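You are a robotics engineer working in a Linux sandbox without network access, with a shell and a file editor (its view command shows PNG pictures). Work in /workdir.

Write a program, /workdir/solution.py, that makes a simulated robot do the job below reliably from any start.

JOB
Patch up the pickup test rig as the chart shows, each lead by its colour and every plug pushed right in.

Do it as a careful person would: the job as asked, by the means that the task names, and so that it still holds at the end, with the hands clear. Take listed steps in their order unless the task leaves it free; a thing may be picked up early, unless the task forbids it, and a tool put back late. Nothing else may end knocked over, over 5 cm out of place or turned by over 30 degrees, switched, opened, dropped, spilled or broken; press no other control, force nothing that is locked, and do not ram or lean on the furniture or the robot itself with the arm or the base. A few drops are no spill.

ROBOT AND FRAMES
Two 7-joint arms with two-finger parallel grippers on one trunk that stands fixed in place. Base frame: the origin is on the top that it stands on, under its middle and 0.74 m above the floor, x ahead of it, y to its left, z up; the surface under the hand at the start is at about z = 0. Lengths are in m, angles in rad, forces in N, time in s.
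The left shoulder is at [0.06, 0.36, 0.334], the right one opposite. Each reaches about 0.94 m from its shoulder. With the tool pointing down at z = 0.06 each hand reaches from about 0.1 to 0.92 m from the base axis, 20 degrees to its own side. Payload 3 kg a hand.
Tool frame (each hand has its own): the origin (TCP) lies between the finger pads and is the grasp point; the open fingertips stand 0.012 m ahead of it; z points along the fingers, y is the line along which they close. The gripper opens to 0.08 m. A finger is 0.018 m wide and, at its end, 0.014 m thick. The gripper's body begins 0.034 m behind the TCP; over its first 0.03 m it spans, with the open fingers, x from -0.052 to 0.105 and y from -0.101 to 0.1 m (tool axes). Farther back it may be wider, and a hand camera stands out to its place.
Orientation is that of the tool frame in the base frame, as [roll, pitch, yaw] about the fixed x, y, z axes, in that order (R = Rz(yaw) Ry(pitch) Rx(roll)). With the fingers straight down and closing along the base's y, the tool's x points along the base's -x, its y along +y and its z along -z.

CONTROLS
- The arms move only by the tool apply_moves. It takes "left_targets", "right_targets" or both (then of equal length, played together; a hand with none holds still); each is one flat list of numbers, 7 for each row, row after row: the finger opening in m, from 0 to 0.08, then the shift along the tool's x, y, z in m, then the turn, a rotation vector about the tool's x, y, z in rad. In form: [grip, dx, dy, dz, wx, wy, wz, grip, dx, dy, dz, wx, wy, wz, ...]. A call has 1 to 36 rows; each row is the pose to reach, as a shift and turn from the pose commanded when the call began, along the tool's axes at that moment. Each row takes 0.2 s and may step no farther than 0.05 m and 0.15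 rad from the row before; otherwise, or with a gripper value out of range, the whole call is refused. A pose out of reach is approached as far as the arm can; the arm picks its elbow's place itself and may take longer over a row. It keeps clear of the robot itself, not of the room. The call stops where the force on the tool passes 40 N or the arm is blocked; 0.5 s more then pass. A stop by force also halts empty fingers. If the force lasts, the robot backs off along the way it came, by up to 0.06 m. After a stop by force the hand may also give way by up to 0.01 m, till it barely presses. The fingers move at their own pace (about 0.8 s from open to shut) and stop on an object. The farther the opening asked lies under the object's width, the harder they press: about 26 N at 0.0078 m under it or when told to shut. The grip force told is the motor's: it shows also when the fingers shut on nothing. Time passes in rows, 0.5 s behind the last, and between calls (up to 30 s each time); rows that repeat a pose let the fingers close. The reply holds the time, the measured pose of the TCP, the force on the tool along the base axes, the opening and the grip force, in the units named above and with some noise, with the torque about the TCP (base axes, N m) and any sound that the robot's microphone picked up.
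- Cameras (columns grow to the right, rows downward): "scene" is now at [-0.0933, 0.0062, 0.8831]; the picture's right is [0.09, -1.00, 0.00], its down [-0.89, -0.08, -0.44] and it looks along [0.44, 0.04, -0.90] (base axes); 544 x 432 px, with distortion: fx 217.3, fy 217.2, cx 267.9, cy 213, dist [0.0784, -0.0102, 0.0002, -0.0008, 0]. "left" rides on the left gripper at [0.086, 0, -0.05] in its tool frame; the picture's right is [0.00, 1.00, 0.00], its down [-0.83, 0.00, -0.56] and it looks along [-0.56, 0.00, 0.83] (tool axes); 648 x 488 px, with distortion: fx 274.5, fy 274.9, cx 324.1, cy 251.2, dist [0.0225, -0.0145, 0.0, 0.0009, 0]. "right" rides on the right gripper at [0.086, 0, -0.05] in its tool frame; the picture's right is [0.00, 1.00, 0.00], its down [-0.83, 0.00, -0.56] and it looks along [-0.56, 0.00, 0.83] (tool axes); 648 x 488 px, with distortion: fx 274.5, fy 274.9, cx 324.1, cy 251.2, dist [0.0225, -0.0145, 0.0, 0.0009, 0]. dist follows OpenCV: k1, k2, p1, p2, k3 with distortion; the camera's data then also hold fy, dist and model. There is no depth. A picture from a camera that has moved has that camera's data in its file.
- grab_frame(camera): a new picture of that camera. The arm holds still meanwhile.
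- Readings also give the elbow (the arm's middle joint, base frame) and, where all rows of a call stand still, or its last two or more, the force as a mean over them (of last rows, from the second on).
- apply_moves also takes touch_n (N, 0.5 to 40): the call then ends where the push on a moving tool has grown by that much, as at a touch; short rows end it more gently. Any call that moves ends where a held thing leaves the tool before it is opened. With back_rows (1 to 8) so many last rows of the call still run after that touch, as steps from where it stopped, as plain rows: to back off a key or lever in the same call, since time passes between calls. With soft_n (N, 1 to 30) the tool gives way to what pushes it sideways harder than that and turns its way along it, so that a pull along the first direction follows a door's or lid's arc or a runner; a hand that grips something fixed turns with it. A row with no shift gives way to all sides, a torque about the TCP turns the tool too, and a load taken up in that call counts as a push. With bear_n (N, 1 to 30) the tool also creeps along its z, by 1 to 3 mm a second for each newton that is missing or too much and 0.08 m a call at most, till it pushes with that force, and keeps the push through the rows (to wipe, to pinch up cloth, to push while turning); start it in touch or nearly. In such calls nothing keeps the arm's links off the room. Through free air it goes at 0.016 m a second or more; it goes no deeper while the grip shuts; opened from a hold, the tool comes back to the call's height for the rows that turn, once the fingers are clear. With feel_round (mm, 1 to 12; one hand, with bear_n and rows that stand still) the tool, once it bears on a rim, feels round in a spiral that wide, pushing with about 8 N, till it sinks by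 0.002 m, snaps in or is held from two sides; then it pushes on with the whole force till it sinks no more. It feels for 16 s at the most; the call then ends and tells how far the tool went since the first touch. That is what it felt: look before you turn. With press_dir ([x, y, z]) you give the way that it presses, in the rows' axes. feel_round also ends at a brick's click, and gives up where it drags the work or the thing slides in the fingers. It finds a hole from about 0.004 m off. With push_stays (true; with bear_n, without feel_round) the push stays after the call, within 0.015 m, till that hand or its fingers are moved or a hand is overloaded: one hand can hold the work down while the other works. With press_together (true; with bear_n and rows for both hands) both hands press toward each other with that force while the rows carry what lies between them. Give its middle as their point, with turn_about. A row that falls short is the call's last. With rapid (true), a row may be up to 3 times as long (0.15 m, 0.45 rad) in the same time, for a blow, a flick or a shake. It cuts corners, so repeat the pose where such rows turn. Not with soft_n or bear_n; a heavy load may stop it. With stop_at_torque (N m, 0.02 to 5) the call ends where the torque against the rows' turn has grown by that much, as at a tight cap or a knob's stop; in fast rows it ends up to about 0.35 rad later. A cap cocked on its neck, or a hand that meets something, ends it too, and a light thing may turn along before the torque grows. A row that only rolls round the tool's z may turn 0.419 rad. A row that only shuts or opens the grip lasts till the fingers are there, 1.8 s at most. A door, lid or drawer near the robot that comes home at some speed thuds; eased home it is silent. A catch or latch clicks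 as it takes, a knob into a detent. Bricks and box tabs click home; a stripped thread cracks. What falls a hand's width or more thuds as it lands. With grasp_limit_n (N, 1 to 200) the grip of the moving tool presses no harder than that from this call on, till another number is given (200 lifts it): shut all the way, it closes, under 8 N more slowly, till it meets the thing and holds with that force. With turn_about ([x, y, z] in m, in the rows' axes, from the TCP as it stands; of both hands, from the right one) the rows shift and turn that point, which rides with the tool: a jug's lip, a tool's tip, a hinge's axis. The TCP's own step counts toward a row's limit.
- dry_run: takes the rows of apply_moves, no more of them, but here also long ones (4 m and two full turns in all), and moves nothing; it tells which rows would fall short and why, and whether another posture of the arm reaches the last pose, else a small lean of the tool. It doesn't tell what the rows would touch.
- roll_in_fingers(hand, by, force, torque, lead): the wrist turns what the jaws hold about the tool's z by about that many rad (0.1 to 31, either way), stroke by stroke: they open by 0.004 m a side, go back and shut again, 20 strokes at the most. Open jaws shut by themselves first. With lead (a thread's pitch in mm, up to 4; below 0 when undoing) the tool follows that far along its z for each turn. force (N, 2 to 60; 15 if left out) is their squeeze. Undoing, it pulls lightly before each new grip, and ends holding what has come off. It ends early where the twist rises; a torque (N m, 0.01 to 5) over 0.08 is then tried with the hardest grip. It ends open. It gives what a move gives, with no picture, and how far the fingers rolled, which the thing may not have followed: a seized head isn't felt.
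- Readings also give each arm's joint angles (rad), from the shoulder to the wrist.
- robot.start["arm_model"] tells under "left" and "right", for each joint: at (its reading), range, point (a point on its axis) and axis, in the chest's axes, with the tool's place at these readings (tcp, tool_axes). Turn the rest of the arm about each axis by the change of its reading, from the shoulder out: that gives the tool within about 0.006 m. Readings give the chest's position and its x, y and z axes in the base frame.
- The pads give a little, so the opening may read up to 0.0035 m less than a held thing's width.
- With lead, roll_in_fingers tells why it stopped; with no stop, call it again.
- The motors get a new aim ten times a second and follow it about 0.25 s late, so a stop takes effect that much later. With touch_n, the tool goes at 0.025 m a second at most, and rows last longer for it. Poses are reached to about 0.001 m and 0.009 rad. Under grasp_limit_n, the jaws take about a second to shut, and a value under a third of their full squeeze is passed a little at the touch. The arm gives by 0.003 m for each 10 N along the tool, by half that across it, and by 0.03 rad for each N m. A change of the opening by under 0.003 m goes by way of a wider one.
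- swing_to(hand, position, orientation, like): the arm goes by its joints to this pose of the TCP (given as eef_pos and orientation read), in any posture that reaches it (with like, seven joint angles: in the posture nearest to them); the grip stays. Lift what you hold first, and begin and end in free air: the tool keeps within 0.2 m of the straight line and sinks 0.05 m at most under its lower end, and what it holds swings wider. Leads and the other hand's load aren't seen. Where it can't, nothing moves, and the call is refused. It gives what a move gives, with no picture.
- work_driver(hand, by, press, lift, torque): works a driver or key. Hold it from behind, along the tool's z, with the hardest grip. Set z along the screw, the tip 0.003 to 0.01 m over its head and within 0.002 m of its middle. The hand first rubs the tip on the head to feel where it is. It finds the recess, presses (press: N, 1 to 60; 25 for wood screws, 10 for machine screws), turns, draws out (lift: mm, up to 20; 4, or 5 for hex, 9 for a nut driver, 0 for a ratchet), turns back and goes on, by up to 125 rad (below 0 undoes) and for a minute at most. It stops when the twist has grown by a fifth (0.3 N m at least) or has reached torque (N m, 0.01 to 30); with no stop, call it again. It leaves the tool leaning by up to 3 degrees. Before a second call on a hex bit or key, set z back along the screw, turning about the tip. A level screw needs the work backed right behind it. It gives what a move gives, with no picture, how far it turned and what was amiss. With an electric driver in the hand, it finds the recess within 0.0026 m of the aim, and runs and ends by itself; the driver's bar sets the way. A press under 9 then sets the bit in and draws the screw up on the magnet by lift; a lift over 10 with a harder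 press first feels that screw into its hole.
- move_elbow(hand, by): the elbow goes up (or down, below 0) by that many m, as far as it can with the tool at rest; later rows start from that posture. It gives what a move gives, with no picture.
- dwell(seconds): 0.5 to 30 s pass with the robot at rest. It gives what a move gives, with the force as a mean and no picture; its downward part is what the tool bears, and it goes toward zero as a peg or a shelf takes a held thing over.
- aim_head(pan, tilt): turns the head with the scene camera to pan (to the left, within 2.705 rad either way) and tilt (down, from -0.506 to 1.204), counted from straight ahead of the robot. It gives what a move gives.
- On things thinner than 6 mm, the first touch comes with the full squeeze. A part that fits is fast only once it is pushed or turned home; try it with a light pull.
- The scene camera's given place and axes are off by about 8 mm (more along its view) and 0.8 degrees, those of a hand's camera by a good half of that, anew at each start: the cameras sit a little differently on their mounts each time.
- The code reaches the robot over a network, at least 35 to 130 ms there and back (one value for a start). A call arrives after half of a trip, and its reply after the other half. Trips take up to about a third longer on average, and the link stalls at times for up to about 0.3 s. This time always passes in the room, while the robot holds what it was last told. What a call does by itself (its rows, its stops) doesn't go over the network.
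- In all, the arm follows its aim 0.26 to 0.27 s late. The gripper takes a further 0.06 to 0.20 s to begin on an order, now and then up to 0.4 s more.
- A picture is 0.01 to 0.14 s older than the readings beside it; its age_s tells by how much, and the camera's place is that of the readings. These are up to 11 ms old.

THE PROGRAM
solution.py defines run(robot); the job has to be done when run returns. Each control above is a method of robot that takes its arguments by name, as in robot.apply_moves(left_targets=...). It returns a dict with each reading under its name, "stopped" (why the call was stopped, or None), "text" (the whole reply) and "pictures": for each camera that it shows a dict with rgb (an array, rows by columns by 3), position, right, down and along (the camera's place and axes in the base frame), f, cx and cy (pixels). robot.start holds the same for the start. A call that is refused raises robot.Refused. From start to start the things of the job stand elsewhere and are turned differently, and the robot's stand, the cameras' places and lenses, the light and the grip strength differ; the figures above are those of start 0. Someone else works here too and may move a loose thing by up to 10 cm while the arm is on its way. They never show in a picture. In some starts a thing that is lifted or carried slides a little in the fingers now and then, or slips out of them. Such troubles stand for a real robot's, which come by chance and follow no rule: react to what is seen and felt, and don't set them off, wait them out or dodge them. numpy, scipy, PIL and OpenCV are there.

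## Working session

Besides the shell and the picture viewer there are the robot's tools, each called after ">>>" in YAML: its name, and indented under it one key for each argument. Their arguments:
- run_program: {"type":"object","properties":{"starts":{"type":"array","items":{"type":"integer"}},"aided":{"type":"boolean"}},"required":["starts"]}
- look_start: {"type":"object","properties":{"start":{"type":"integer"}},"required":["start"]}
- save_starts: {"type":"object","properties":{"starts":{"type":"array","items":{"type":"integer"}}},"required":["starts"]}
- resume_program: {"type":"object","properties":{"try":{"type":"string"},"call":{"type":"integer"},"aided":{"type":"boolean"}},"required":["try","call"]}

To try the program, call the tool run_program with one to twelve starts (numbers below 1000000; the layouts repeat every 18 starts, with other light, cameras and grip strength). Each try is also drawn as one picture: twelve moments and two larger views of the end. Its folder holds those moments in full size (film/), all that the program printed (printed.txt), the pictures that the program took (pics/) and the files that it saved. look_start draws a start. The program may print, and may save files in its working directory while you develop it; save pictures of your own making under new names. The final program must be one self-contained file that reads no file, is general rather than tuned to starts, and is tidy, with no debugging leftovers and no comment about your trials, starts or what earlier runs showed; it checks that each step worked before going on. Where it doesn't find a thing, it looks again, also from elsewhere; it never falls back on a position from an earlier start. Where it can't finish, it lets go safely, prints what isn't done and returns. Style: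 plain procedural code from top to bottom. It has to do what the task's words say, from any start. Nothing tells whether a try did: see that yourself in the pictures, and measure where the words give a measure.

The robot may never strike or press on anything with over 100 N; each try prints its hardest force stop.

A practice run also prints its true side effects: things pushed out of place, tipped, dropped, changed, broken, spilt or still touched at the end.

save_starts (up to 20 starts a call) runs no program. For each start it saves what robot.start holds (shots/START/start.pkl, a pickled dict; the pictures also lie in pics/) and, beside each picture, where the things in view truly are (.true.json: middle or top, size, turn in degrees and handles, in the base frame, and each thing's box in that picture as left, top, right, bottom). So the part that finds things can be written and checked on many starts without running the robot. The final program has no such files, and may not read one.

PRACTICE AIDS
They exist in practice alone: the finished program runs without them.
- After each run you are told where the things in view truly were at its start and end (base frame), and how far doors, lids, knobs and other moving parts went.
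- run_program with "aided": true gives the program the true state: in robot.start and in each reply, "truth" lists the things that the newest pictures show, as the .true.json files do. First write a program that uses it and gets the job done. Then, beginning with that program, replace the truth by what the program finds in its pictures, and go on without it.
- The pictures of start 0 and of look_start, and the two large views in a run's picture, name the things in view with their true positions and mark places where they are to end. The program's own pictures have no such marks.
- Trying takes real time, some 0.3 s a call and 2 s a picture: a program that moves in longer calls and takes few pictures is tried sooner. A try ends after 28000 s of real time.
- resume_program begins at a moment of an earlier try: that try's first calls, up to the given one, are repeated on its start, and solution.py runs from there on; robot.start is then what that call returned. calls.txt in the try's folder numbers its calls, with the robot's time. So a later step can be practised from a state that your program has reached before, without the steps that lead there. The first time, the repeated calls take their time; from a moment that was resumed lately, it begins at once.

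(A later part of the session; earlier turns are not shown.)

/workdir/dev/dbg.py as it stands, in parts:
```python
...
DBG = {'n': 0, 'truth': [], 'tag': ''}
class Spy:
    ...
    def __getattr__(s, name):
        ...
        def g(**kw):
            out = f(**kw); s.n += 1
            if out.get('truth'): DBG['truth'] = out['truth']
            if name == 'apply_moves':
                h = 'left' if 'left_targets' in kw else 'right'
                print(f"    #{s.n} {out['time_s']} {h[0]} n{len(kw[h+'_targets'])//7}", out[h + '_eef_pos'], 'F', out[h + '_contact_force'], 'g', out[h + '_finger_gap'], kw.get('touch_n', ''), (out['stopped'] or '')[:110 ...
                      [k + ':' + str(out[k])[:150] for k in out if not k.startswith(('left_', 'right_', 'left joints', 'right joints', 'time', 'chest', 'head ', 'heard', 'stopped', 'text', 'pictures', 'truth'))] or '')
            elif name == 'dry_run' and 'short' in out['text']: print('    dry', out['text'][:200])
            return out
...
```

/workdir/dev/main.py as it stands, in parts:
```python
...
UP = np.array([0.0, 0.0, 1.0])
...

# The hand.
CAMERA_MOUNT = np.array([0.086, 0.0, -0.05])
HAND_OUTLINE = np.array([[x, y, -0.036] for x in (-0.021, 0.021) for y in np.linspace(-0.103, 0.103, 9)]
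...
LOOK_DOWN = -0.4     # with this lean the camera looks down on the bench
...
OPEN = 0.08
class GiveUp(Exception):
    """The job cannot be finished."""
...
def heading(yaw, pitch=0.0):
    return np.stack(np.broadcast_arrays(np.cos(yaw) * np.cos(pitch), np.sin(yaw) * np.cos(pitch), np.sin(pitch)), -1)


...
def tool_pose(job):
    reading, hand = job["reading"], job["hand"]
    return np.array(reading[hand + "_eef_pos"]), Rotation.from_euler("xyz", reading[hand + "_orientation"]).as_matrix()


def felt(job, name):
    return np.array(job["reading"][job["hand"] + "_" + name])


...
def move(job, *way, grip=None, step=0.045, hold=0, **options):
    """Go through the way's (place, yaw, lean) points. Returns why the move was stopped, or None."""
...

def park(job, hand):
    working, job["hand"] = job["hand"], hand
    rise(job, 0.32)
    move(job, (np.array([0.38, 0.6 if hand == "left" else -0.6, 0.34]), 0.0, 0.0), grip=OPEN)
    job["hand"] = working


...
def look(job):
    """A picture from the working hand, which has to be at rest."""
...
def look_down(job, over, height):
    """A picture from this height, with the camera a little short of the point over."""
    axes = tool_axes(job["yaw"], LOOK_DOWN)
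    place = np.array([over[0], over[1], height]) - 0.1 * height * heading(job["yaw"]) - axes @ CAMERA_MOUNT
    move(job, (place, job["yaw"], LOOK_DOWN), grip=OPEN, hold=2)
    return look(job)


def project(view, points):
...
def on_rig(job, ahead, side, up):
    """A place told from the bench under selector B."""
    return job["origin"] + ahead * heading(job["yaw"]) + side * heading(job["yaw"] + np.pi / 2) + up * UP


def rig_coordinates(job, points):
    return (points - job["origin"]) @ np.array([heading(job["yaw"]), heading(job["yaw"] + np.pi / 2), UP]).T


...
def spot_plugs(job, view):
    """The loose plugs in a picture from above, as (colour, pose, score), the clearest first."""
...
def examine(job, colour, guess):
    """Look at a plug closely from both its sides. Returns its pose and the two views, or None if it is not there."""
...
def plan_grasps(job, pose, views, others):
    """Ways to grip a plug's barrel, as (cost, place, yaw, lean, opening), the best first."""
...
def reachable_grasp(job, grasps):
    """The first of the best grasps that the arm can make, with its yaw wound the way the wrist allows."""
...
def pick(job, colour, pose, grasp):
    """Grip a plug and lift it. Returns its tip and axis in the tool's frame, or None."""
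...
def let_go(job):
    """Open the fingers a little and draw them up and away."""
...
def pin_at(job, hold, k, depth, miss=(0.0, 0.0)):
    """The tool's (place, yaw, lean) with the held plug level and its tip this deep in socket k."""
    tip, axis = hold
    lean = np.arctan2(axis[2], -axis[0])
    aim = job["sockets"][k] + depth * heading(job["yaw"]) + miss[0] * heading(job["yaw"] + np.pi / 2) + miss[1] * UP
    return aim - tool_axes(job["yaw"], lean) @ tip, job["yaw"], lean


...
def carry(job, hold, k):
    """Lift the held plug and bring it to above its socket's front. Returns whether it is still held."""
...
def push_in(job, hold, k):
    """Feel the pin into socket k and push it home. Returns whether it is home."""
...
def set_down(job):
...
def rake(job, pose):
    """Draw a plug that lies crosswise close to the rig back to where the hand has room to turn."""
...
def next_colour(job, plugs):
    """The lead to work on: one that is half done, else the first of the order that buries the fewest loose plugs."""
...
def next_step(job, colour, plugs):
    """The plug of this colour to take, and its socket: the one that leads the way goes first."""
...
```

```bash
cd /workdir && grep -v '^    #\|view v' runs/007_start0/printed.txt | cut -c1-300 | head -60; echo; grep 'out of reach\|stopped' runs/007_start0/printed.txt | cut -c1-260 | head -20
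```

```text
adjust n 6 fix [ 0.006  -1.5863  1.717  -1.0737 -3.0498 -2.7534] med 0.01 max 0.05 origin [0.4703 0.0589 0.001 ] yaw -0.0041 [0.4s]
adjust n 31 fix [ 2.6909  1.4251  5.135  -2.8957 -5.6832 -0.9137] med 0.19 max 0.46 origin [0.4745 0.0623 0.0003] yaw -0.0007 [1.2s]
adjust n 31 fix [ 2.7298  1.4342  5.1326 -2.7464 -5.6162 -0.9827] med 0.18 max 0.46 origin [0.4745 0.0623 0.0004] yaw -0.0004 [0.9s]
calibrate True dev [[-0.0002, 0.0001, 0.0, 0.0001, 0.0001, -0.0001, -0.0001, 0.0001, -0.0], [-0.0002, 0.0, -0.0, 0.0001, 0.0001, -0.0001, 0.0, 0.0001, 0.0], [0.0001, 0.0, 0.0, 0.0, 0.0, -0.0001, -0.0001, 0.0001, -0.0001]] [4.4s]
wires_on_chart {'red': [0, 2], 'orange': [6, 7], 'green': [4, 5], 'blue': [1, 3]} [0.3s]
spot_plugs g(0.283 -0.146 -8 s1.05) g(0.291 -0.093 -8 s1.04) r(0.403 -0.102 15 s1.01) o(0.369 0.121 -8 s1.01) o(0.365 0.075 -8 s1.00) r(0.393 -0.057 15 s1.00) b(0.369 0.223 15 s0.98) b(0.377 0.178 15 s0.97) r(0.300 -0.354 157 s0.66) r(0.366 -0.368 0 s0.66) r(0.372 -0.357 105 s0.46) r(0.345 -0.357 15
next_step green (array([ 0.2909, -0.0931,  0.0071, -0.1309,  0.    ]), 4) [0.0s]
fit_plug (0.2919 -0.0931 0.0057 y-8 p-0.2) [0.77 0.76] centre [ 0.3053 -0.095   0.0056] true [([0.304, -0.095, 0.007], -8.0, 89), ([0.296, -0.148, 0.007], -7.0, 90)] [0.2s]
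examine [1.0, 0.98] [1.0s]
reachable_grasp cost 3.37 [ 0.2839 -0.089   0.0152] yaw -8 lean 0.25 open 0.025 [0.0s]
pick (array([-0.0565,  0.    ,  0.0276]), array([-0.9685,  0.    ,  0.2488])) [0.3s]
carry True [0.0s]
push_in True [0.0s]
spot_plugs r(0.402 -0.102 15 s1.01) g(0.252 -0.173 -98 s1.01) o(0.369 0.121 0 s1.01) r(0.394 -0.057 7 s0.99) o(0.366 0.075 0 s0.99) b(0.369 0.223 15 s0.97) b(0.378 0.178 15 s0.95) r(0.331 -0.357 0 s0.73) r(0.372 -0.366 0 s0.63) r(0.292 -0.350 157 s0.50) r(0.372 -0.356 97 s0.49) [2.5s]
next_step green (array([ 0.2519, -0.1726,  0.0071, -1.7017,  0.    ]), 5) [0.0s]
fit_plug (0.2518 -0.1726 0.0066 y-98 p3.8) [0.77 0.74] centre [ 0.25   -0.186   0.0075] true [([0.466, 0.018, 0.03], 0.0, 90), ([0.25, -0.185, 0.007], -98.0, 90)] [0.2s]
examine [1.04, 1.02] [1.0s]
reachable_grasp cost 0.00 [ 0.2529 -0.1642  0.0152] yaw -98 lean 0.25 open 0.029 [0.0s]
pick (array([-0.0577, -0.    ,  0.02  ]), array([-0.9829,  0.    ,  0.1843])) [0.3s]
carry True [0.0s]
push_in True [0.1s]
spot_plugs o(0.369 0.121 -8 s1.00) r(0.403 -0.102 15 s1.00) o(0.365 0.075 -8 s0.99) b(0.369 0.223 15 s0.98) b(0.378 0.178 15 s0.97) r(0.304 -0.357 157 s0.70) r(0.364 -0.369 0 s0.66) r(0.394 -0.060 7 s0.51) r(0.372 -0.359 105 s0.49) [2.8s]
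next_step orange (array([ 0.3645,  0.0748,  0.0071, -0.1309,  0.    ]), 7) [0.0s]
fit_plug (0.3652 0.0753 0.0054 y-5 p0.0) [0.75 0.81] centre [0.3787 0.074  0.0054] true [([0.382, 0.12, 0.007], -5.0, 90), ([0.378, 0.074, 0.007], -5.0, 90)] [0.2s]
examine [0.96, 0.99] [1.0s]
reachable_grasp cost 0.00 [0.3568 0.0761 0.0152] yaw -5 lean 0.25 open 0.029 [0.0s]
pick (array([-0.0554, -0.    ,  0.0263]), array([-0.9677, -0.    ,  0.2521])) [0.3s]
carry True [0.0s]
push_in True [0.0s]
spot_plugs o(0.331 0.034 67 s1.04) r(0.402 -0.102 15 s1.01) b(0.369 0.223 15 s0.98) b(0.378 0.178 15 s0.96) r(0.303 -0.356 157 s0.69) r(0.363 -0.368 0 s0.65) r(0.372 -0.357 97 s0.47) [1.9s]
next_step orange (array([0.3315, 0.0343, 0.0071, 1.1781, 0.    ]), 6) [0.0s]
fit_plug (0.3319 0.0343 0.0085 y68 p-0.6) [0.75 0.81] centre [0.3368 0.0469 0.0084] true [([0.337, 0.045, 0.008], 69.0, 84), ([0.466, -0.174, 0.03], 0.0, 90)] [0.1s]
examine [1.06, 1.01] [0.8s]
reachable_grasp cost 0.44 [0.3302 0.0301 0.0152] yaw 68 lean 0.25 open 0.021 [0.0s]
pick (array([-0.052,  0.   ,  0.022]), array([-0.9669,  0.    ,  0.2553])) [0.3s]
carry True [0.0s]
push_in False [0.2s]
set_down None [0.0s]
spot_plugs o(0.382 -0.081 37 s1.05) r(0.403 -0.107 7 s1.00) b(0.369 0.223 15 s0.97) b(0.378 0.178 15 s0.96) r(0.301 -0.357 157 s0.71) r(0.367 -0.371 0 s0.66) r(0.372 -0.360 112 s0.52) [3.1s]
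next_step orange (array([ 0.3824, -0.0812,  0.0071,  0.6545,  0.    ]), 6) [0.0s]
fit_plug (0.3830 -0.0808 0.0069 y35 p-0.0) [0.81 0.76] centre [ 0.3941 -0.0731  0.0069] true [([0.393, -0.074, 0.007], 35.0, 87), ([0.466, -0.174, 0.03], 0.0, 90)] [0.2s]
examine [0.98, 1.01] [1.1s]
reachable_grasp cost 9.54 [ 0.3858 -0.0752  0.0152] yaw 35 lean 0.25 open 0.025 [0.0s]
pick None [0.4s]
spot_plugs o(0.382 -0.081 37 s1.05) r(0.403 -0.107 7 s1.00) b(0.371 0.225 15 s0.98) b(0.378 0.178 15 s0.97) r(0.322 -0.357 0 s0.68) r(0.363 -0.366 0 s0.66) r(0.283 -0.350 157 s0.52) r(0.372 -0.354 97 s0.47) [2.2s]
next_step orange (array([ 0.3824, -0.0812,  0.0071,  0.6545,  0.    ]), 6) [0.0s]
fit_plug (0.3829 -0.0806 0.0071 y35 p-0.0) [0.8  0.75] centre [ 0.394  -0.0729  0.0071] true [([0.393, -0.074, 0.007], 35.0, 88), ([0.466, -0.174, 0.03], 0.0, 90)] [0.1s]
examine [1.01, 1.04] [0.7s]
reachable_grasp cost 9.05 [ 0.3857 -0.075   0.0152] yaw 35 lean 0.25 open 0.025 [0.0s]
pick None [0.2s]
spot_plugs o(0.382 -0.081 37 s1.04) r(0.403 -0.107 7 s1.01) b(0.378 0.178 15 s0.98) b(0.369 0.225 15 s0.98) r(0.300 -0.354 157 s0.66) r(0.366 -0.368 0 s0.64) r(0.370 -0.357 105 s0.46) [3.1s]
next_step orange (array([ 0.3824, -0.0812,  0.0071,  0.6545,  0.    ]), 6) [0.0s]
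fit_plug (0.3833 -0.0810 0.0056 y35 p0.0) [0.84 0.81] centre [ 0.3945 -0.0733  0.0056] true [([0.393, -0.074, 0.007], 35.0, 88), ([0.466, -0.174, 0.03], 0.0, 90)] [0.2s]
examine [0.97, 1.0] [1.0s]
    dry left hand would fall short: row 6, 7, 8, 9, 10 (row 6: joint 1, 7 at its end (1 is at the shoulder); short by 0.005 m and 0.105 rad; another posture of the arm reaches the last pose)
    dry left hand would fall short: row 6, 7, 8, 9 (row 6: joint 1, 7 at its end (1 is at the shoulder); short by 0.005 m and 0.087 rad; another posture of the arm reaches the last pose)
    dry left hand would fall short: row 6, 7, 8, 9, 10, 11 (row 6: joint 1, 7 at its end (1 is at the shoulder); short by 0.007 m and 0.14 rad; another posture of the arm reaches the last pose)
    dry left hand would fall short: row 6, 7, 8 (row 6: joint 1, 7 at its end (1 is at the shoulder); short by 0.004 m and 0.052 rad; another posture of the arm reaches the last pose)
reachable_grasp None [0.0s]
rake None [0.0s]

    #39 51.4 l n5 [0.2838, -0.0896, 0.0186] F [0.2, 0.1, 3.5] g 0.025 5 stopped in row 5 (left hand): the force on the tool changed by as much as was asked; the commanded pose now li  
    #49 65.1 l n9 [0.4468, 0.0181, 0.0417] F [0.6, -0.9, 1.0] g 0.0117 20 stopped in row 9 (left hand): the force on the tool changed by as much as was asked; the commanded pose now li snap 
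    #69 97.0 l n5 [0.4162, -0.0512, 0.0392] F [-1.5, 0.6, -0.1] g 0.0117 8 stopped in row 5 (left hand): the force on the tool changed by as much as was asked; the commanded pose now li  
    #74 103.8 l n9 [0.4458, -0.0512, 0.039] F [-0.3, 0.7, -1.6] g 0.0117 20 stopped in row 9 (left hand): the force on the tool changed by as much as was asked; the commanded pose now li snap 
    #97 136.2 l n9 [0.4444, -0.1738, 0.04] F [-1.3, -0.4, -2.8] g 0.0118 20 stopped in row 9 (left hand): the force on the tool changed by as much as was asked; the commanded pose now li snap 
    #118 165.7 l n5 [0.4208, -0.0965, 0.0378] F [-1.9, 0.0, 0.0] g 0.0122 8 stopped in row 5 (left hand): the force on the tool changed by as much as was asked; the commanded pose now li  
    #121 169.1 l n5 [0.4223, -0.0971, 0.0412] F [-1.4, -0.3, 1.7] g 0.0122 8 stopped in row 5 (left hand): the force on the tool changed by as much as was asked; the commanded pose now li  
    #125 173.5 l n5 [0.4207, -0.0975, 0.0354] F [-1.2, 1.1, 0.2] g 0.0122 8 stopped in row 5 (left hand): the force on the tool changed by as much as was asked; the commanded pose now li  
    #128 176.9 l n5 [0.4212, -0.0937, 0.0387] F [-1.8, 0.2, -0.3] g 0.0122 8 stopped in row 5 (left hand): the force on the tool changed by as much as was asked; the commanded pose now li  
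    #134 183.4 l n5 [0.421, -0.0992, 0.0388] F [-1.6, 0.2, 0.8] g 0.0122 8 stopped in row 5 (left hand): the force on the tool changed by as much as was asked; the commanded pose now li  
    #138 188.3 l n9 [0.4353, -0.0974, 0.0416] F [3.3, -1.1, -4.5] g 0.0122 20 stopped in row 5 (left hand): the force on the tool changed by as much as was asked; the commanded pose now li  
    #142 192.9 l n5 [0.4206, -0.096, 0.0323] F [-1.4, 0.4, -0.2] g 0.0122 8 stopped in row 5 (left hand): the force on the tool changed by as much as was asked; the commanded pose now li  
    #144 195.7 l n5 [0.3638, -0.0957, 0.0255] F [1.7, -0.3, 0.1] g 0.0122 4 stopped in row 5 (left hand): the force on the tool changed by as much as was asked; the commanded pose now li  
    #157 215.5 l n5 [0.3864, -0.0755, 0.0256] F [-0.9, -0.4, 1.8] g 0.0261 5 stopped in row 5 (left hand): the force on the tool changed by as much as was asked; the commanded pose now li  
    #169 232.3 l n5 [0.3844, -0.0749, 0.0253] F [0.4, -0.4, 0.7] g 0.0255 5 stopped in row 4 (left hand): the force on the tool changed by as much as was asked; the commanded pose now li  
    #175 243.0 l n5 [0.4351, -0.0925, 0.1163] F [-0.6, -0.6, -0.1] g 0.0801    ['left hand out of reach, approached as far as the arm can:row 3 (row 3: joint 1 at its end (1 is at the shoulder); short by 0.03 m and 0.0 rad)']
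    #182 249.6 l n7 [0.4052, -0.0843, 0.0269] F [0.3, 1.0, 0.8] g 0.0048 4 stopped in row 7 (left hand): the force on the tool changed by as much as was asked; the commanded pose now li  
    #188 259.4 l n5 [0.4323, -0.0936, 0.1162] F [-0.4, 0.3, -0.6] g 0.0796    ['left hand out of reach, approached as far as the arm can:row 3 (row 3: joint 1 at its end (1 is at the shoulder); short by 0.029 m and 0.0 rad)']
    #195 265.8 l n7 [0.4068, -0.0844, 0.0267] F [-0.4, 0.0, 1.8] g 0.0042 4 stopped in row 7 (left hand): the force on the tool changed by as much as was asked; the commanded pose now li  
    #201 275.1 l n5 [0.4312, -0.0931, 0.1166] F [-0.6, -0.5, -0.3] g 0.0795    ['left hand out of reach, approached as far as the arm can:row 3 (row 3: joint 1 at its end (1 is at the shoulder); short by 0.029 m and 0.0 rad)']
```

```bash
cd /workdir && cat > dev/pk.py <<'E'
import pickle,glob,cv2,numpy as np,sys
def load(path):
    d=pickle.load(open(path,'rb')); d['rgb']=cv2.imdecode(d['png'],1)
    d['image']=cv2.GaussianBlur(d['rgb'].astype(np.float32),(0,0),0.6); d['path']=path
    return d
def upright(d,gamma=.7):
    im=d['rgb'][::-1,::-1,::-1].astype(float)*d.get('balance',np.ones(3))[::-1]
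    return (255*(np.clip(im,0,255)/255.)**gamma).astype('u1').copy()
def montage(ims,cols,out='/workdir/pics/m0.png'):
    ims=list(ims)
    while len(ims)%cols: ims.append(ims[0]*0)
    cv2.imwrite(out,np.vstack([np.hstack(ims[i:i+cols]) for i in range(0,len(ims),cols)]))
if __name__=='__main__':
    cols=int(sys.argv[1]); sc=float(sys.argv[2]); crop=[int(x) for x in sys.argv[3].split(',')] if sys.argv[3]!='-' else [0,0,648,488]
    ims=[];run=None
    for n in sys.argv[4:]:
        if not n.isdigit(): run=n; continue
        d=load(f'/workdir/runs/{run}/v{int(n):03d}.pk')
        im=cv2.resize(upright(d)[crop[1]:crop[3],crop[0]:crop[2]],None,fx=sc,fy=sc,interpolation=cv2.INTER_CUBIC if sc>1 else cv2.INTER_AREA)
        cv2.putText(im,f'{run} v{n} {d["tag"]}',(3,14),0,.45,(0,255,255),1); ims.append(im)
    montage(ims,cols)
E
for s in 0 1; do grep -A1 '^carry' runs/007_start$s/printed.txt | grep view | awk '{printf "%s ", substr($2,2)}'; echo; done
```

```text
014 019 024 029 
014 019 024 029 034 039 044 049 054 
```

```bash
cd /workdir && python3 dev/pk.py 7 1.5 265,0,395,300 007_start1 14 19 24 29 34 39 44 49 54 007_start0 14 19 24 29
```

```text
(no output)
```

View /workdir/pics/m0.png

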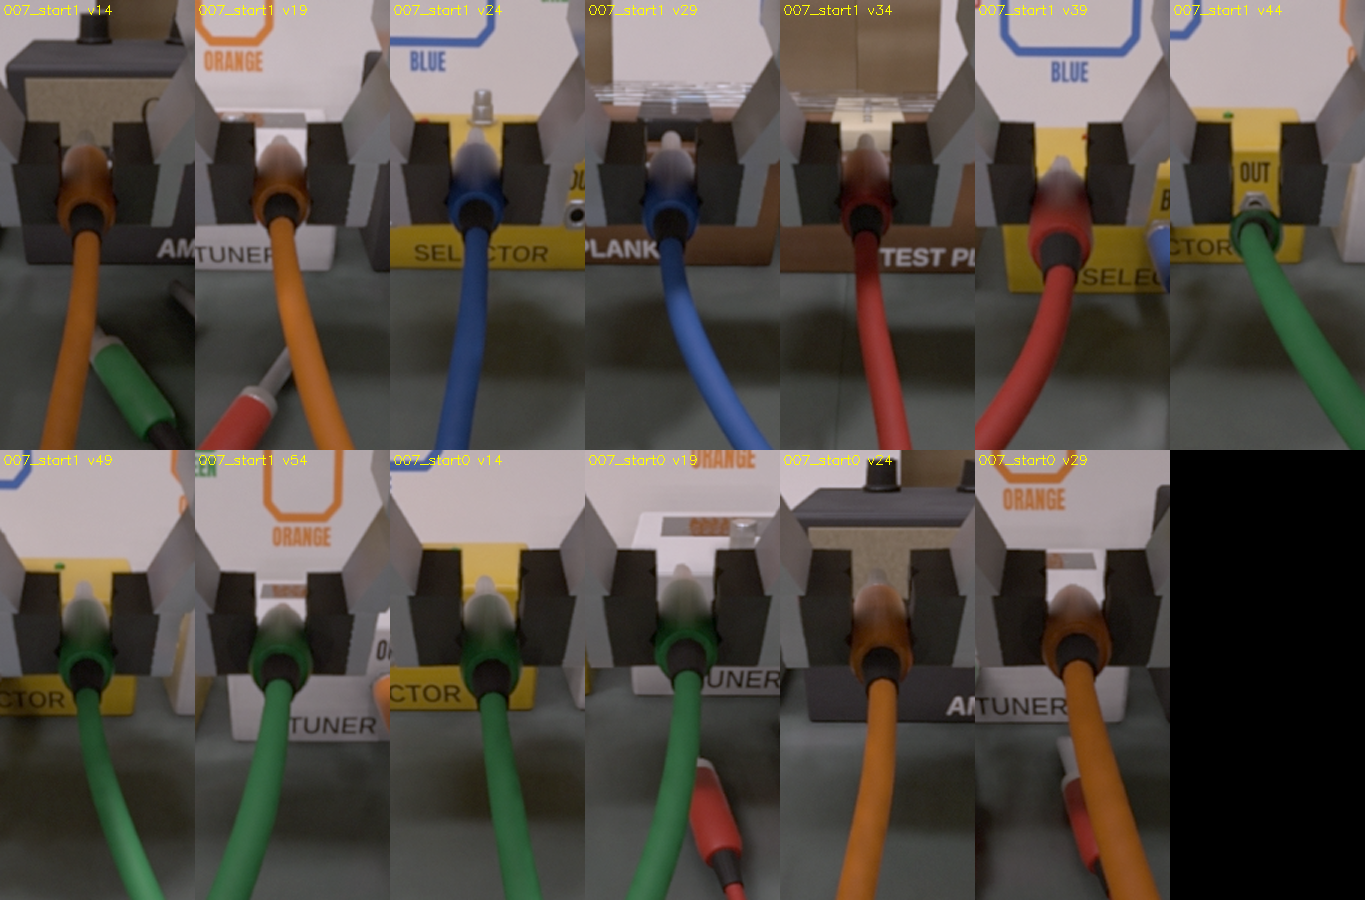

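```bash
cd /workdir && cat > dev/t7.py <<'E'
import sys; sys.path.insert(0,'dev')
from pk import *
np.set_printoptions(suppress=True,precision=4,linewidth=200)
for run,ns in (('007_start1',(14,19,24,29,34,39,44,49,54)),('007_start0',(14,19,24,29))):
  for n in ns:
    d=load(f'runs/{run}/v{n:03d}.pk'); p,R=d['tool']
    t=min([t for t in d['truth'] if 'jack plug' in t['name']],key=lambda t:np.linalg.norm(np.array(t['centre'])-p))
    print(run,n,t['name'],'rel',(np.array(t['centre'])-p)*1000,'yaw',t['yaw'],'tilt',t['tilt'],t['foot_top_z'],'lean',round(np.degrees(np.arctan2(R[0,2],-R[2,2])),1), [k for k in t if k not in('name','centre','size','yaw','tilt','foot_top_z')])
E
python3 dev/t7.py; sed -n '/#196/,/#206/p' runs/007_start1/printed.txt | cut -c1-200;  sed -n '/#148/,/#158/p' runs/007_start1/printed.txt | cut -c1-200
```

```text
007_start1 14 orange jack plug rel [21.  -0.3 -8.7] yaw 90.0 tilt 90 [0.059, 0.072] lean 14.1 []
007_start1 19 orange jack plug rel [21.3  0.6 -7.7] yaw 91.0 tilt 87 [0.059, 0.078] lean 14.6 []
007_start1 24 blue jack plug rel [21.8 -0.1 -7.9] yaw 91.0 tilt 91 [0.061, 0.075] lean 14.9 []
007_start1 29 blue jack plug rel [20.7 -0.4 -8.8] yaw 90.0 tilt 90 [0.057, 0.072] lean 14.4 []
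007_start1 34 red jack plug rel [ 24.    0.2 -10. ] yaw 90.0 tilt 90 [0.06, 0.073] lean 15.1 []
007_start1 39 red jack plug rel [  3.9  -0.2 -10.3] yaw 89.0 tilt 87 [0.058, 0.077] lean 15.5 []
007_start1 44 green jack plug rel [ 18.7  -1.6 -24.5] yaw 87.0 tilt 66 [0.027, 0.071] lean 14.6 []
007_start1 49 green jack plug rel [21.4  0.1 -9.3] yaw 90.0 tilt 91 [0.057, 0.073] lean 14.3 []
007_start1 54 green jack plug rel [12.5  0.1 -8.7] yaw 89.0 tilt 87 [0.059, 0.078] lean 17.7 []
007_start0 14 green jack plug rel [ 20.8   0.  -11.5] yaw 91.0 tilt 90 [0.055, 0.071] lean 14.2 []
007_start0 19 green jack plug rel [ 21.9   0.1 -10. ] yaw 90.0 tilt 86 [0.055, 0.075] lean 10.6 []
007_start0 24 orange jack plug rel [22.1  0.1 -9.6] yaw 90.0 tilt 91 [0.061, 0.075] lean 15.2 []
007_start0 29 orange jack plug rel [15.9  0.2 -8.8] yaw 91.0 tilt 84 [0.056, 0.08] lean 15.1 []
    #196 263.1 l n1 [0.376, -0.1903, 0.0207] F [-2.1, 0.6, 4.1] g 0.0118    
pick (array([-0.0556, -0.    ,  0.0285]), array([-0.9684, -0.    ,  0.2495])) [0.3s]
    #197 266.4 l n14 [0.3863, 0.0176, 0.0735] F [0.8, -0.4, -0.6] g 0.0111    
carry True [0.0s]
    view v044 
    #199 267.6 l n2 [0.4008, 0.0177, 0.044] F [0.3, -0.3, 0.2] g 0.0111    
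    #200 268.6 l n2 [0.4079, 0.0195, 0.0447] F [0.0, 0.5, 0.0] g 0.0111    
    #201 269.5 l n2 [0.4087, 0.0181, 0.0443] F [0.4, -0.5, -0.6] g 0.0111    
    #202 271.1 l n5 [0.423, 0.0171, 0.0453] F [-6.7, 0.7, 1.9] g 0.0111 8   
    #203 272.4 l n9 [0.4247, 0.016, 0.0469] F [-0.3, 0.0, -0.1] g 0.0 20 stopped in row 4 (left hand): the force on the tool changed by as much as was asked; the commanded pose now li  
    #204 273.4 l n2 [0.4022, 0.0191, 0.0465] F [-0.5, 0.6, -0.2] g 0.0    
push_in False [0.0s]
    #205 274.6 l n1 [0.4021, 0.0192, 0.0464] F [-0.3, -0.3, -0.1] g 0.024    
    #206 275.8 l n3 [0.3946, 0.0187, 0.11] F [0.6, 0.9, -0.2] g 0.024    
    #148 202.6 l n2 [0.3099, 0.0744, 0.0376] F [0.2, -0.4, 0.5] g 0.025    
    #149 204.2 l n5 [0.3116, 0.074, 0.0166] F [-0.2, 0.4, -1.3] g 0.025 5   
    #150 205.2 l n1 [0.3116, 0.074, 0.0166] F [-0.3, -1.0, 0.0] g 0.0118    
pick (array([-0.0406, -0.    ,  0.0202]), array([-0.9673, -0.    ,  0.2536])) [0.4s]
    #151 209.0 l n16 [0.4061, 0.1052, 0.0773] F [0.4, -0.5, -1.3] g 0.0118    
carry True [0.0s]
    view v039 
    #153 210.1 l n2 [0.4195, 0.1066, 0.0396] F [0.0, -0.2, 0.2] g 0.0118    
    #154 211.1 l n2 [0.4253, 0.1064, 0.0392] F [0.8, -0.5, -1.0] g 0.0118    
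    #155 212.7 l n5 [0.4415, 0.1064, 0.0411] F [-1.1, -0.3, -3.5] g 0.0118 8   
    #156 214.4 l n9 [0.4534, 0.1061, 0.0406] F [5.5, -0.8, -6.3] g 0.0118 20 stopped in row 6 (left hand): the force on the tool changed by as much as was asked; the commanded pose now li  
    #157 215.5 l n2 [0.4165, 0.1065, 0.0433] F [0.8, -1.1, -0.4] g 0.0118    
    #158 216.5 l n2 [0.4236, 0.1066, 0.042] F [1.0, -0.1, -0.9] g 0.0118    
```

```bash
cd /workdir && python3 -c "
import pickle,pprint
d=pickle.load(open('shots/0/start.pkl','rb')); print(d.keys()); pprint.pprint(d['arm_model'],width=200)
import glob
for f in sorted(glob.glob('runs/007_start0/v*.pk'))[:45]:
    v=pickle.load(open(f,'rb')); r=v['job']['reading']; print(f[-7:],v['tag'],r['left_eef_pos'],r['left_joint angles'],r['left_elbow'])
"
```

```text
dict_keys(['stopped', 'text', 'time_s', 'left_eef_pos', 'left_orientation', 'left_contact_force', 'left_moment', 'left_finger_gap', 'left_grip_force', 'left_joint angles', 'left_elbow', 'right_eef_pos', 'right_orientation', 'right_contact_force', 'right_moment', 'right_finger_gap', 'right_grip_force', 'right_joint angles', 'right_elbow', 'chest position', 'chest axes', 'head pan, tilt', 'pictures', 'arm_model'])
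{'left': {'at': [0.0651, 0.11118, 0.06021, 1.98566, -0.00768, 1.04493, 0.12863],
          'axis': [[0.0, 0.0, -1.0], [0.0651, 0.9979, 0.0], [-0.1108, 0.0072, -0.9938], [0.1245, 0.9922, -0.0067], [-0.8577, 0.111, 0.5019], [0.1283, 0.9917, -0.0001], [0.0, 0.0001, 1.0]],
          'point': [[0.06, 0.36, 0.0], [0.06, 0.36, 0.0], [0.095, 0.3577, 0.3141], [0.1763, 0.3474, 0.3049], [0.5469, 0.3001, 0.1835], [0.5469, 0.3001, 0.1835], [0.6341, 0.2888, 0.0766]],
          'range': [[-2.86234, 2.86234], [-1.72788, 1.72788], [-2.86234, 2.86234], [0.10472, 3.03687], [-2.86234, 2.86234], [-0.57596, 3.12414], [-3.64774, 2.07694]],
          'slides': [False, False, False, False, False, False, False],
          'tcp': [0.6342, 0.2888, -0.0234],
          'tool_axes': [[-1.0, 0.0, 0.0], [0.0, 1.0, -0.0001], [0.0, -0.0001, -1.0]]},
 'right': {'at': [0.29252, 0.15725, 0.09739, 1.91567, -0.01728, 1.06954, 0.39689],
           'axis': [[0.0, 0.0, 1.0], [-0.2883, 0.9575, 0.0], [0.1499, 0.0451, 0.9877], [-0.3789, 0.9253, 0.0152], [0.8088, 0.3391, -0.4805], [-0.3866, 0.9222, 0.0], [0.0, 0.0, -1.0]],
           'point': [[0.06, -0.36, 0.0], [0.06, -0.36, 0.0], [0.1074, -0.3457, 0.3121], [0.1827, -0.3147, 0.2993], [0.5304, -0.1705, 0.1871], [0.5304, -0.1705, 0.1871], [0.6115, -0.1364, 0.0801]],
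           'range': [[-2.86234, 2.86234], [-1.72788, 1.72788], [-2.86234, 2.86234], [0.10472, 3.03687], [-2.86234, 2.86234], [-0.57596, 3.12414], [-3.64774, 2.07694]],
           'slides': [False, False, False, False, False, False, False],
           'tcp': [0.6115, -0.1364, -0.0199],
           'tool_axes': [[-1.0, 0.0, 0.0], [0.0, 1.0, 0.0], [0.0, 0.0, -1.0]]}}
v001.pk  [0.413, 0.0692, 0.2787] [0.304, -0.017, 0.295, 2.197, 0.236, 1.304, 0.497] [0.1226, 0.3157, 0.6486]
v002.pk calibrate [0.3914, 0.0557, 0.1136] [0.417, 0.138, 0.286, 2.618, -0.461, 0.304, 1.134] [0.1624, 0.2864, 0.6383]
v003.pk calibrate [0.4002, 0.2491, 0.076] [0.096, 0.169, 0.009, 2.688, -1.981, 0.035, 2.079] [0.1928, 0.3447, 0.6322]
v004.pk calibrate [0.3908, 0.2002, 0.081] [-0.204, 0.258, 0.358, 2.595, -2.176, -0.098, 1.567] [0.2194, 0.3615, 0.6213]
v005.pk calibrate [0.3903, 0.0781, 0.0913] [-0.787, 1.171, 1.388, 2.707, -2.185, 1.395, 2.072] [0.3284, 0.5127, 0.4418]
v006.pk calibrate [0.4102, 0.0287, 0.0969] [-0.658, 1.417, 1.431, 2.189, -1.22, 1.396, 1.45] [0.3573, 0.4847, 0.3694]
v007.pk calibrate [0.3897, -0.0611, 0.0814] [1.136, 0.424, -0.18, 2.224, -0.41, 0.581, 2.066] [0.1591, 0.1815, 0.5886]
v008.pk calibrate [0.3996, -0.1315, 0.0766] [1.037, 0.518, -0.066, 2.115, -0.572, 0.4, 1.499] [0.1788, 0.1651, 0.5655]
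v009.pk  [0.443, 0.0231, 0.2407] [0.906, -0.073, -0.164, 2.499, -0.726, 0.482, 1.353] [0.1049, 0.32, 0.6555]
v010.pk  [0.3874, 0.033, 0.2809] [0.949, -0.017, -0.262, 2.196, 0.257, 1.286, 0.574] [0.1194, 0.3129, 0.6503]
v011.pk examine [0.3372, -0.0482, 0.1162] [1.072, 0.33, -0.183, 2.22, 0.469, 0.915, 0.539] [0.1591, 0.2091, 0.6066]
v012.pk examine [0.3257, -0.1368, 0.1162] [1.11, 0.475, -0.12, 1.983, 0.476, 0.97, 0.665] [0.1642, 0.171, 0.5795]
v013.pk pick [0.2845, -0.0877, 0.0658] [1.606, 0.408, -0.457, 2.457, -0.213, 0.194, 1.265] [0.0868, 0.1637, 0.5978]
v014.pk  [0.3892, 0.018, 0.0745] [1.353, 0.342, -0.511, 2.567, -0.215, 0.113, 1.087] [0.1359, 0.1984, 0.6082]
v015.pk  [0.3883, 0.0333, 0.2808] [1.012, -0.017, -0.325, 2.192, 0.253, 1.286, 0.578] [0.1177, 0.3138, 0.6517]
v016.pk examine [0.3359, -0.1793, 0.1145] [1.157, 0.583, -0.161, 1.808, 0.496, 1.038, 0.698] [0.1711, 0.1459, 0.5524]
v017.pk examine [0.2461, -0.166, 0.1156] [1.278, 0.445, -0.14, 2.042, 0.545, 0.909, 0.754] [0.1334, 0.164, 0.5847]
v018.pk pick [0.2516, -0.1637, 0.0652] [1.005, 0.476, 0.209, 2.316, 0.19, 0.141, -0.707] [0.1594, 0.1689, 0.5783]
v019.pk  [0.3881, -0.0491, 0.075] [1.581, 0.476, -0.592, 2.367, 0.349, 0.291, 0.719] [0.1048, 0.1537, 0.5837]
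v020.pk  [0.3881, 0.0327, 0.2836] [1.401, -0.03, -0.71, 2.196, 0.243, 1.283, 0.595] [0.1217, 0.3184, 0.6504]
v021.pk examine [0.4002, 0.0293, 0.1179] [1.36, 0.377, -0.668, 2.238, 0.576, 1.011, 0.283] [0.1494, 0.1972, 0.6058]
v022.pk examine [0.4096, 0.1198, 0.1177] [1.325, 0.279, -0.777, 2.391, 0.489, 0.962, 0.175] [0.1501, 0.2344, 0.6191]
v023.pk pick [0.3555, 0.0772, 0.0674] [1.527, 0.295, -0.681, 2.784, -0.072, -0.056, 0.867] [0.1204, 0.2067, 0.6168]
v024.pk  [0.3909, -0.1741, 0.0776] [1.539, 0.654, -0.49, 2.007, 0.122, 0.429, 1.049] [0.1071, 0.1113, 0.5387]
v025.pk  [0.3893, 0.0327, 0.2811] [1.155, -0.014, -0.469, 2.189, 0.255, 1.288, 0.574] [0.1189, 0.3108, 0.6507]
v026.pk examine [0.4133, 0.0198, 0.1177] [1.143, 0.374, -0.457, 2.182, 0.496, 1.005, 0.335] [0.171, 0.209, 0.6001]
v027.pk examine [0.3288, 0.0529, 0.1157] [1.21, 0.164, -0.435, 2.487, 0.464, 0.855, 0.398] [0.1366, 0.2543, 0.6346]
v028.pk pick [0.3315, 0.0295, 0.068] [1.983, 0.485, -0.932, 2.524, 0.405, 0.517, 1.897] [0.0447, 0.1603, 0.5906]
v029.pk  [0.3941, -0.0962, 0.0768] [1.634, 0.565, -0.613, 2.25, 0.269, 0.302, 0.862] [0.0956, 0.1317, 0.5655]
v030.pk  [0.3864, 0.0333, 0.2817] [1.478, -0.03, -0.785, 2.197, 0.243, 1.283, 0.583] [0.1225, 0.3167, 0.6512]
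v031.pk examine [0.3938, -0.0465, 0.1164] [1.445, 0.517, -0.675, 2.054, 0.675, 1.1, 0.34] [0.1375, 0.1566, 0.5767]
v032.pk examine [0.4503, -0.116, 0.1162] [1.302, 0.733, -0.595, 1.674, 0.7, 1.255, 0.405] [0.1735, 0.1195, 0.5203]
v033.pk pick [0.3866, -0.0751, 0.0655] [1.93, 0.761, -0.894, 2.189, 0.628, 0.569, 1.229] [0.0325, 0.0969, 0.5261]
v034.pk  [0.3899, 0.033, 0.2803] [1.948, -0.04, -1.255, 2.192, 0.227, 1.279, 0.597] [0.1279, 0.3185, 0.6525]
v035.pk examine [0.3958, -0.0471, 0.1156] [1.646, 0.641, -0.911, 2.033, 0.84, 1.199, 0.243] [0.1067, 0.1274, 0.5579]
v036.pk examine [0.45, -0.1156, 0.1167] [1.471, 0.834, -0.824, 1.663, 0.873, 1.347, 0.323] [0.1453, 0.0951, 0.5037]
v037.pk pick [0.3863, -0.0743, 0.0647] [2.054, 0.897, -1.016, 2.169, 0.864, 0.663, 1.082] [-0.0045, 0.0854, 0.4976]
v038.pk  [0.3881, 0.031, 0.2803] [2.368, 0.093, -1.698, 2.185, 0.344, 1.311, 0.508] [0.1037, 0.2885, 0.6494]
v039.pk examine [0.3979, -0.0464, 0.116] [2.857, -0.89, -1.995, 2.056, -0.588, 1.054, 1.203] [0.3365, 0.365, 0.503]
v040.pk examine [0.4351, -0.0925, 0.1163] [2.857, -1.592, -1.606, 1.758, -1.206, 1.576, 1.473] [0.385, 0.3692, 0.3259]
v041.pk  [0.3886, 0.0355, 0.2796] [2.449, -1.384, -1.335, 2.126, -0.887, 1.696, 1.506] [0.3452, 0.4933, 0.4104]
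v042.pk examine [0.3948, -0.0441, 0.1153] [2.695, -1.428, -1.696, 2.014, -1.089, 1.414, 1.477] [0.3801, 0.4215, 0.3729]
v043.pk examine [0.4323, -0.0936, 0.1162] [2.857, -1.655, -1.564, 1.758, -1.258, 1.625, 1.484] [0.3843, 0.3692, 0.3099]
v044.pk  [0.3879, 0.0326, 0.2817] [2.457, -1.377, -1.333, 2.121, -0.883, 1.695, 1.518] [0.3462, 0.491, 0.4134]
v045.pk examine [0.395, -0.0464, 0.1166] [2.704, -1.421, -1.696, 2.009, -1.086, 1.414, 1.485] [0.376, 0.4188, 0.371]
```

```bash
cd /workdir && sed -n '/^def calibrate/,/^def take_up/p' dev/main.py; python3 dev/pk.py 3 0.66 - 007_start0 2 3 4 5 6 7 8 9 30
```

```text
def calibrate(job, wider):
    """Look at the sockets from many sides. Returns whether the pictures agree on where they are."""
    hand = job["hand"]
    job["fix"].pop(hand, None)
    views, fix = [], np.zeros(6)
    for ahead, side, up, yaw, lean in ((-0.09, 0.0, 0.115, 0.0, 0.15), (-0.07, 0.19, 0.075, 0.0, 0.3),
                                       (-0.08, 0.14, 0.08, -0.75, 0.3), (-0.08, 0.02, 0.09, 0.0, 0.65),
                                       (-0.06, -0.03, 0.095, 0.0, -0.3), (-0.08, -0.12, 0.08, 0.75, 0.3),
                                       (-0.07, -0.19, 0.075, 0.0, 0.3)):
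        point = (on_rig(job, ahead - wider, side + wider, up + wider), job["yaw"] + yaw, lean)
        if in_reach(job, point) and not move(job, point, grip=OPEN, hold=3):
            views.append(look(job))
            sightings = sight_sockets(job, views[:1], fix, 0.018) if len(views) == 1 else []
            if len(sightings) >= 3:
                fix, _ = adjust(job, sightings, fix, 0.001)
    for reach, slack in ((0.012, 0.001), (0.004, 0.003)):
        sightings = sight_sockets(job, views, fix, reach)
        if len(sightings) < 6:
            return False
        fix, misses = adjust(job, sightings, fix, slack)
    job["fix"][hand] = fix
    return np.median(misses) < 0.5 and len(sightings) > len(SOCKET_NAMES) - len(job["plugged"]) + 4


def take_up(job, hand):
```

View /workdir/pics/m0.png

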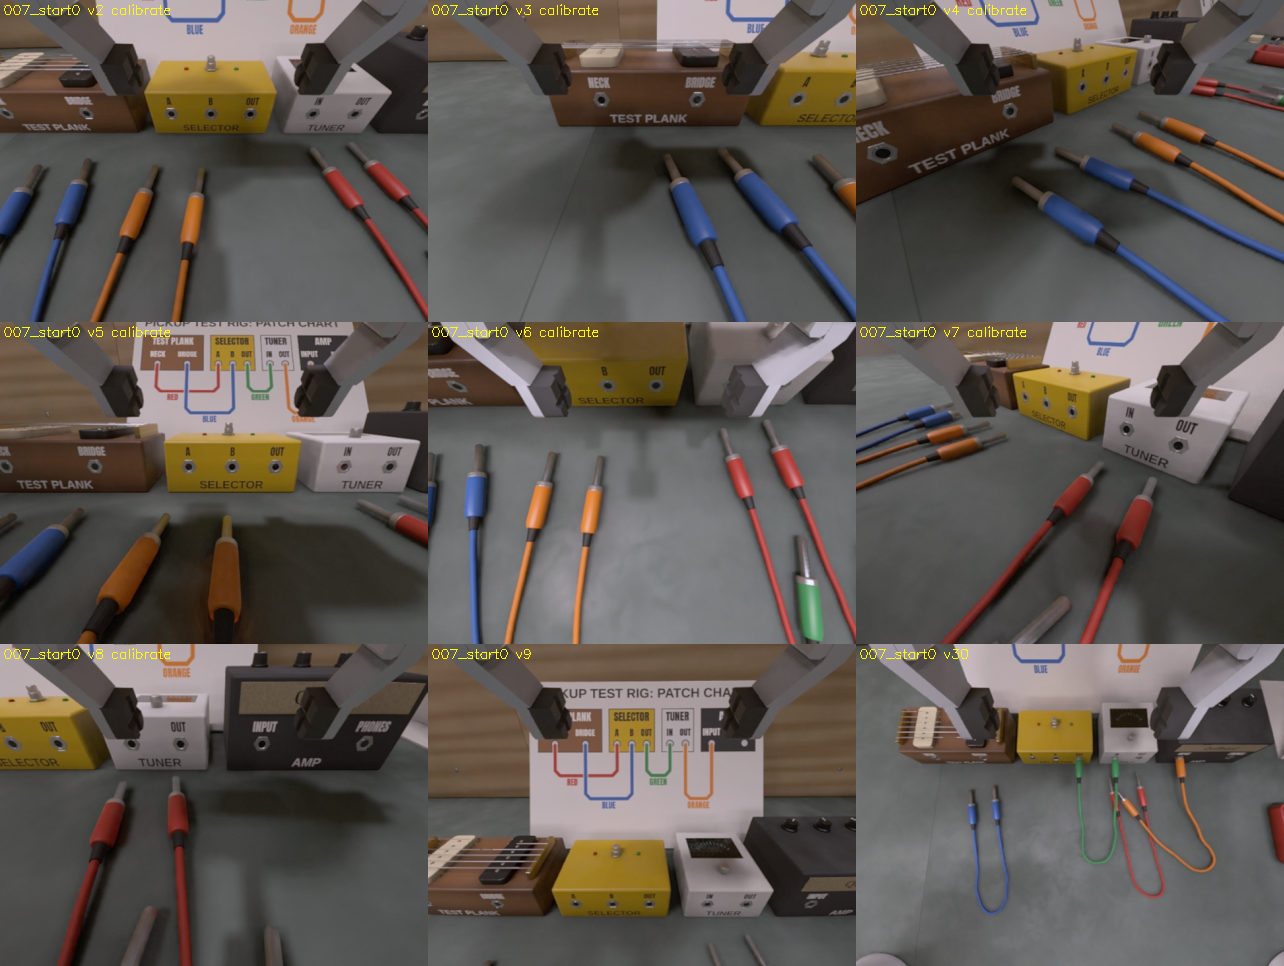

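```bash
cd /workdir && python3 - <<'E'
s=open('dev/main.py').read()
s=s.replace('''def park(job, hand):''','''def straighten(job):
    """High above the bench: bring the elbow back over the arm's line if it has wandered off."""
    hand = job["hand"]
    joints = felt(job, "joint angles")
    place, axes = tool_pose(job)
    if (abs(joints[2]) > 0.35 or abs(joints[4]) > 1.0) and place[2] > 0.25:
        side = 1 if hand == "left" else -1
        bearing = np.arctan2(SHOULDER_PLACE[1] - side * place[1], place[0] - SHOULDER_PLACE[0])
        try:
            job["reading"] = job["robot"].swing_to(
                hand=hand, position=list(place), orientation=list(felt(job, "orientation")),
                like=[bearing, 0.0, 0.0, 2.2, 0.0, 1.3, bearing])
        except job["robot"].Refused:
            return
        job["aim"][hand] = (place, axes, job["aim"][hand][2])


def park(job, hand):''')
s=s.replace('''# The hand.
''','''# The arm and the hand.
SHOULDER_PLACE = (0.06, 0.36)
''')
s=s.replace('''    move(job, (place, job["yaw"], LOOK_DOWN), grip=OPEN, hold=2)
    return look(job)''','''    move(job, (place, job["yaw"], LOOK_DOWN), grip=OPEN, hold=2)
    view = look(job)
    straighten(job)
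    return view''')
s=s.replace('''((-0.09, 0.0, 0.115, 0.0, 0.15), (-0.07, 0.19, 0.075, 0.0, 0.3),
                                       (-0.08, 0.14, 0.08, -0.75, 0.3), (-0.08, 0.02, 0.09, 0.0, 0.65),
                                       (-0.06, -0.03, 0.095, 0.0, -0.3), (-0.08, -0.12, 0.08, 0.75, 0.3),
                                       (-0.07, -0.19, 0.075, 0.0, 0.3))''','''((-0.09, 0.0, 0.115, 0.0, 0.1), (-0.06, 0.19, 0.08, 0.0, 0.1),
                                       (-0.08, 0.14, 0.085, -0.7, 0.1), (-0.06, 0.03, 0.095, 0.0, -0.3),
                                       (-0.06, -0.06, 0.11, 0.0, 0.45), (-0.08, -0.12, 0.085, 0.7, 0.1),
                                       (-0.06, -0.19, 0.08, 0.0, 0.1))''')
open('dev/main.py','w').write(s)
d=open('dev/dbg.py').read()
d=d.replace("DBG = {","_print = print\n_log = open('log.txt', 'w')\ndef print(*a):\n    _print(*a, file=_log, flush=True)\n    if str(a[0]).startswith(('Not done', 'Done', 'SUM')): _print(*a)\nDBG = {")
d=d.replace("""            elif name == 'dry_run'""","""            elif name == 'swing_to': print(f"    #{s.n} {out['time_s']} swing", out[kw['hand'] + '_eef_pos'], out[kw['hand'] + '_joint angles'], out['stopped'])
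            elif name == 'dry_run'""")
d=d.replace("'g', out[h + '_finger_gap'],","'g', out[h + '_finger_gap'], 'q', np.round(out[h + '_joint angles'], 1),")
d=d.replace("(out['stopped'] or '')[:110]","(out['stopped'] or '').replace('the force on the tool changed by as much as was asked; the commanded pose now li','TOUCH')[:70]")
open('dev/dbg.py','w').write(d)
E
cat > dev/e5.py <<'E'

# ======== experiment: in-hand pictures, insertion by the truth
_rnd = np.random.default_rng(int(time.time()) % 1000)
def true_hold(job):
    p, R = tool_pose(job)
    t = min([t for t in DBG['truth'] if 'jack plug' in t['name']], key=lambda t: np.linalg.norm(np.array(t['centre']) - p))
    ax = heading(np.radians(t['yaw'] - 90), np.radians(t['tilt'] - 90))
    return R.T @ (np.array(t['centre']) + 0.0385 * ax - p) * [1, 0, 1], R.T @ ax * [1, 0, 1]
def patch_one(job):
    global LEAN
    plugs = spot_plugs(job, look_down(job, on_rig(job, -0.11, -0.03, 0), 0.36))
    plugs = [p for p in plugs if rig_coordinates(job, p[1][:3])[1] > -0.39 or p[2] > .8]
    colour = next_colour(job, plugs)
    if not any(plug[0] == colour for plug in plugs):
        raise GiveUp("a " + colour + " plug could not be found")
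    guess, k = next_step(job, colour, plugs)
    seen = examine(job, colour, guess)
    if seen is None:
        return
    pose, views = seen
    LEAN = _rnd.uniform(0.2, 0.3) if k == 7 else _rnd.uniform(0.08, 0.22)
    others = [other for _, other, _ in plugs if other is not guess]
    grasp = reachable_grasp(job, plan_grasps(job, pose, views, others))
    if grasp is None:
        rake(job, pose)
        return
    hold = pick(job, colour, pose, grasp)
    if hold is None:
        return let_go(job)
    if not carry(job, hold, k):
        return set_down(job)
    DBG['extra'] = dict(colour=colour, k=k, hold=hold)
    DBG['tag'] = 'heldA'; look(job)
    place, yaw, lean = pin_at(job, hold, k, -0.05)
    move(job, (place * [1, 1, 0] + 0.085 * UP, yaw, lean - 0.55), hold=2)
    DBG['tag'] = 'heldB'; look(job)
    move(job, (place * [1, 1, 0] + 0.075 * UP, yaw, lean), pin_at(job, hold, k, -0.02), hold=2, step=0.025)
    DBG['tag'] = 'heldC'; look(job); DBG['tag'] = ''
    print('hold', hold, true_hold(job)); hold = true_hold(job)
    if 0.03 < pin_at(job, hold, k, 0)[2] < 0.5 and push_in(job, hold, k):
        job["plugged"][k] = colour
        let_go(job)
    else:
        set_down(job)
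E
cat dev/main.py dev/dbg.py dev/e5.py > solution.py
```

```text
(no output)
```

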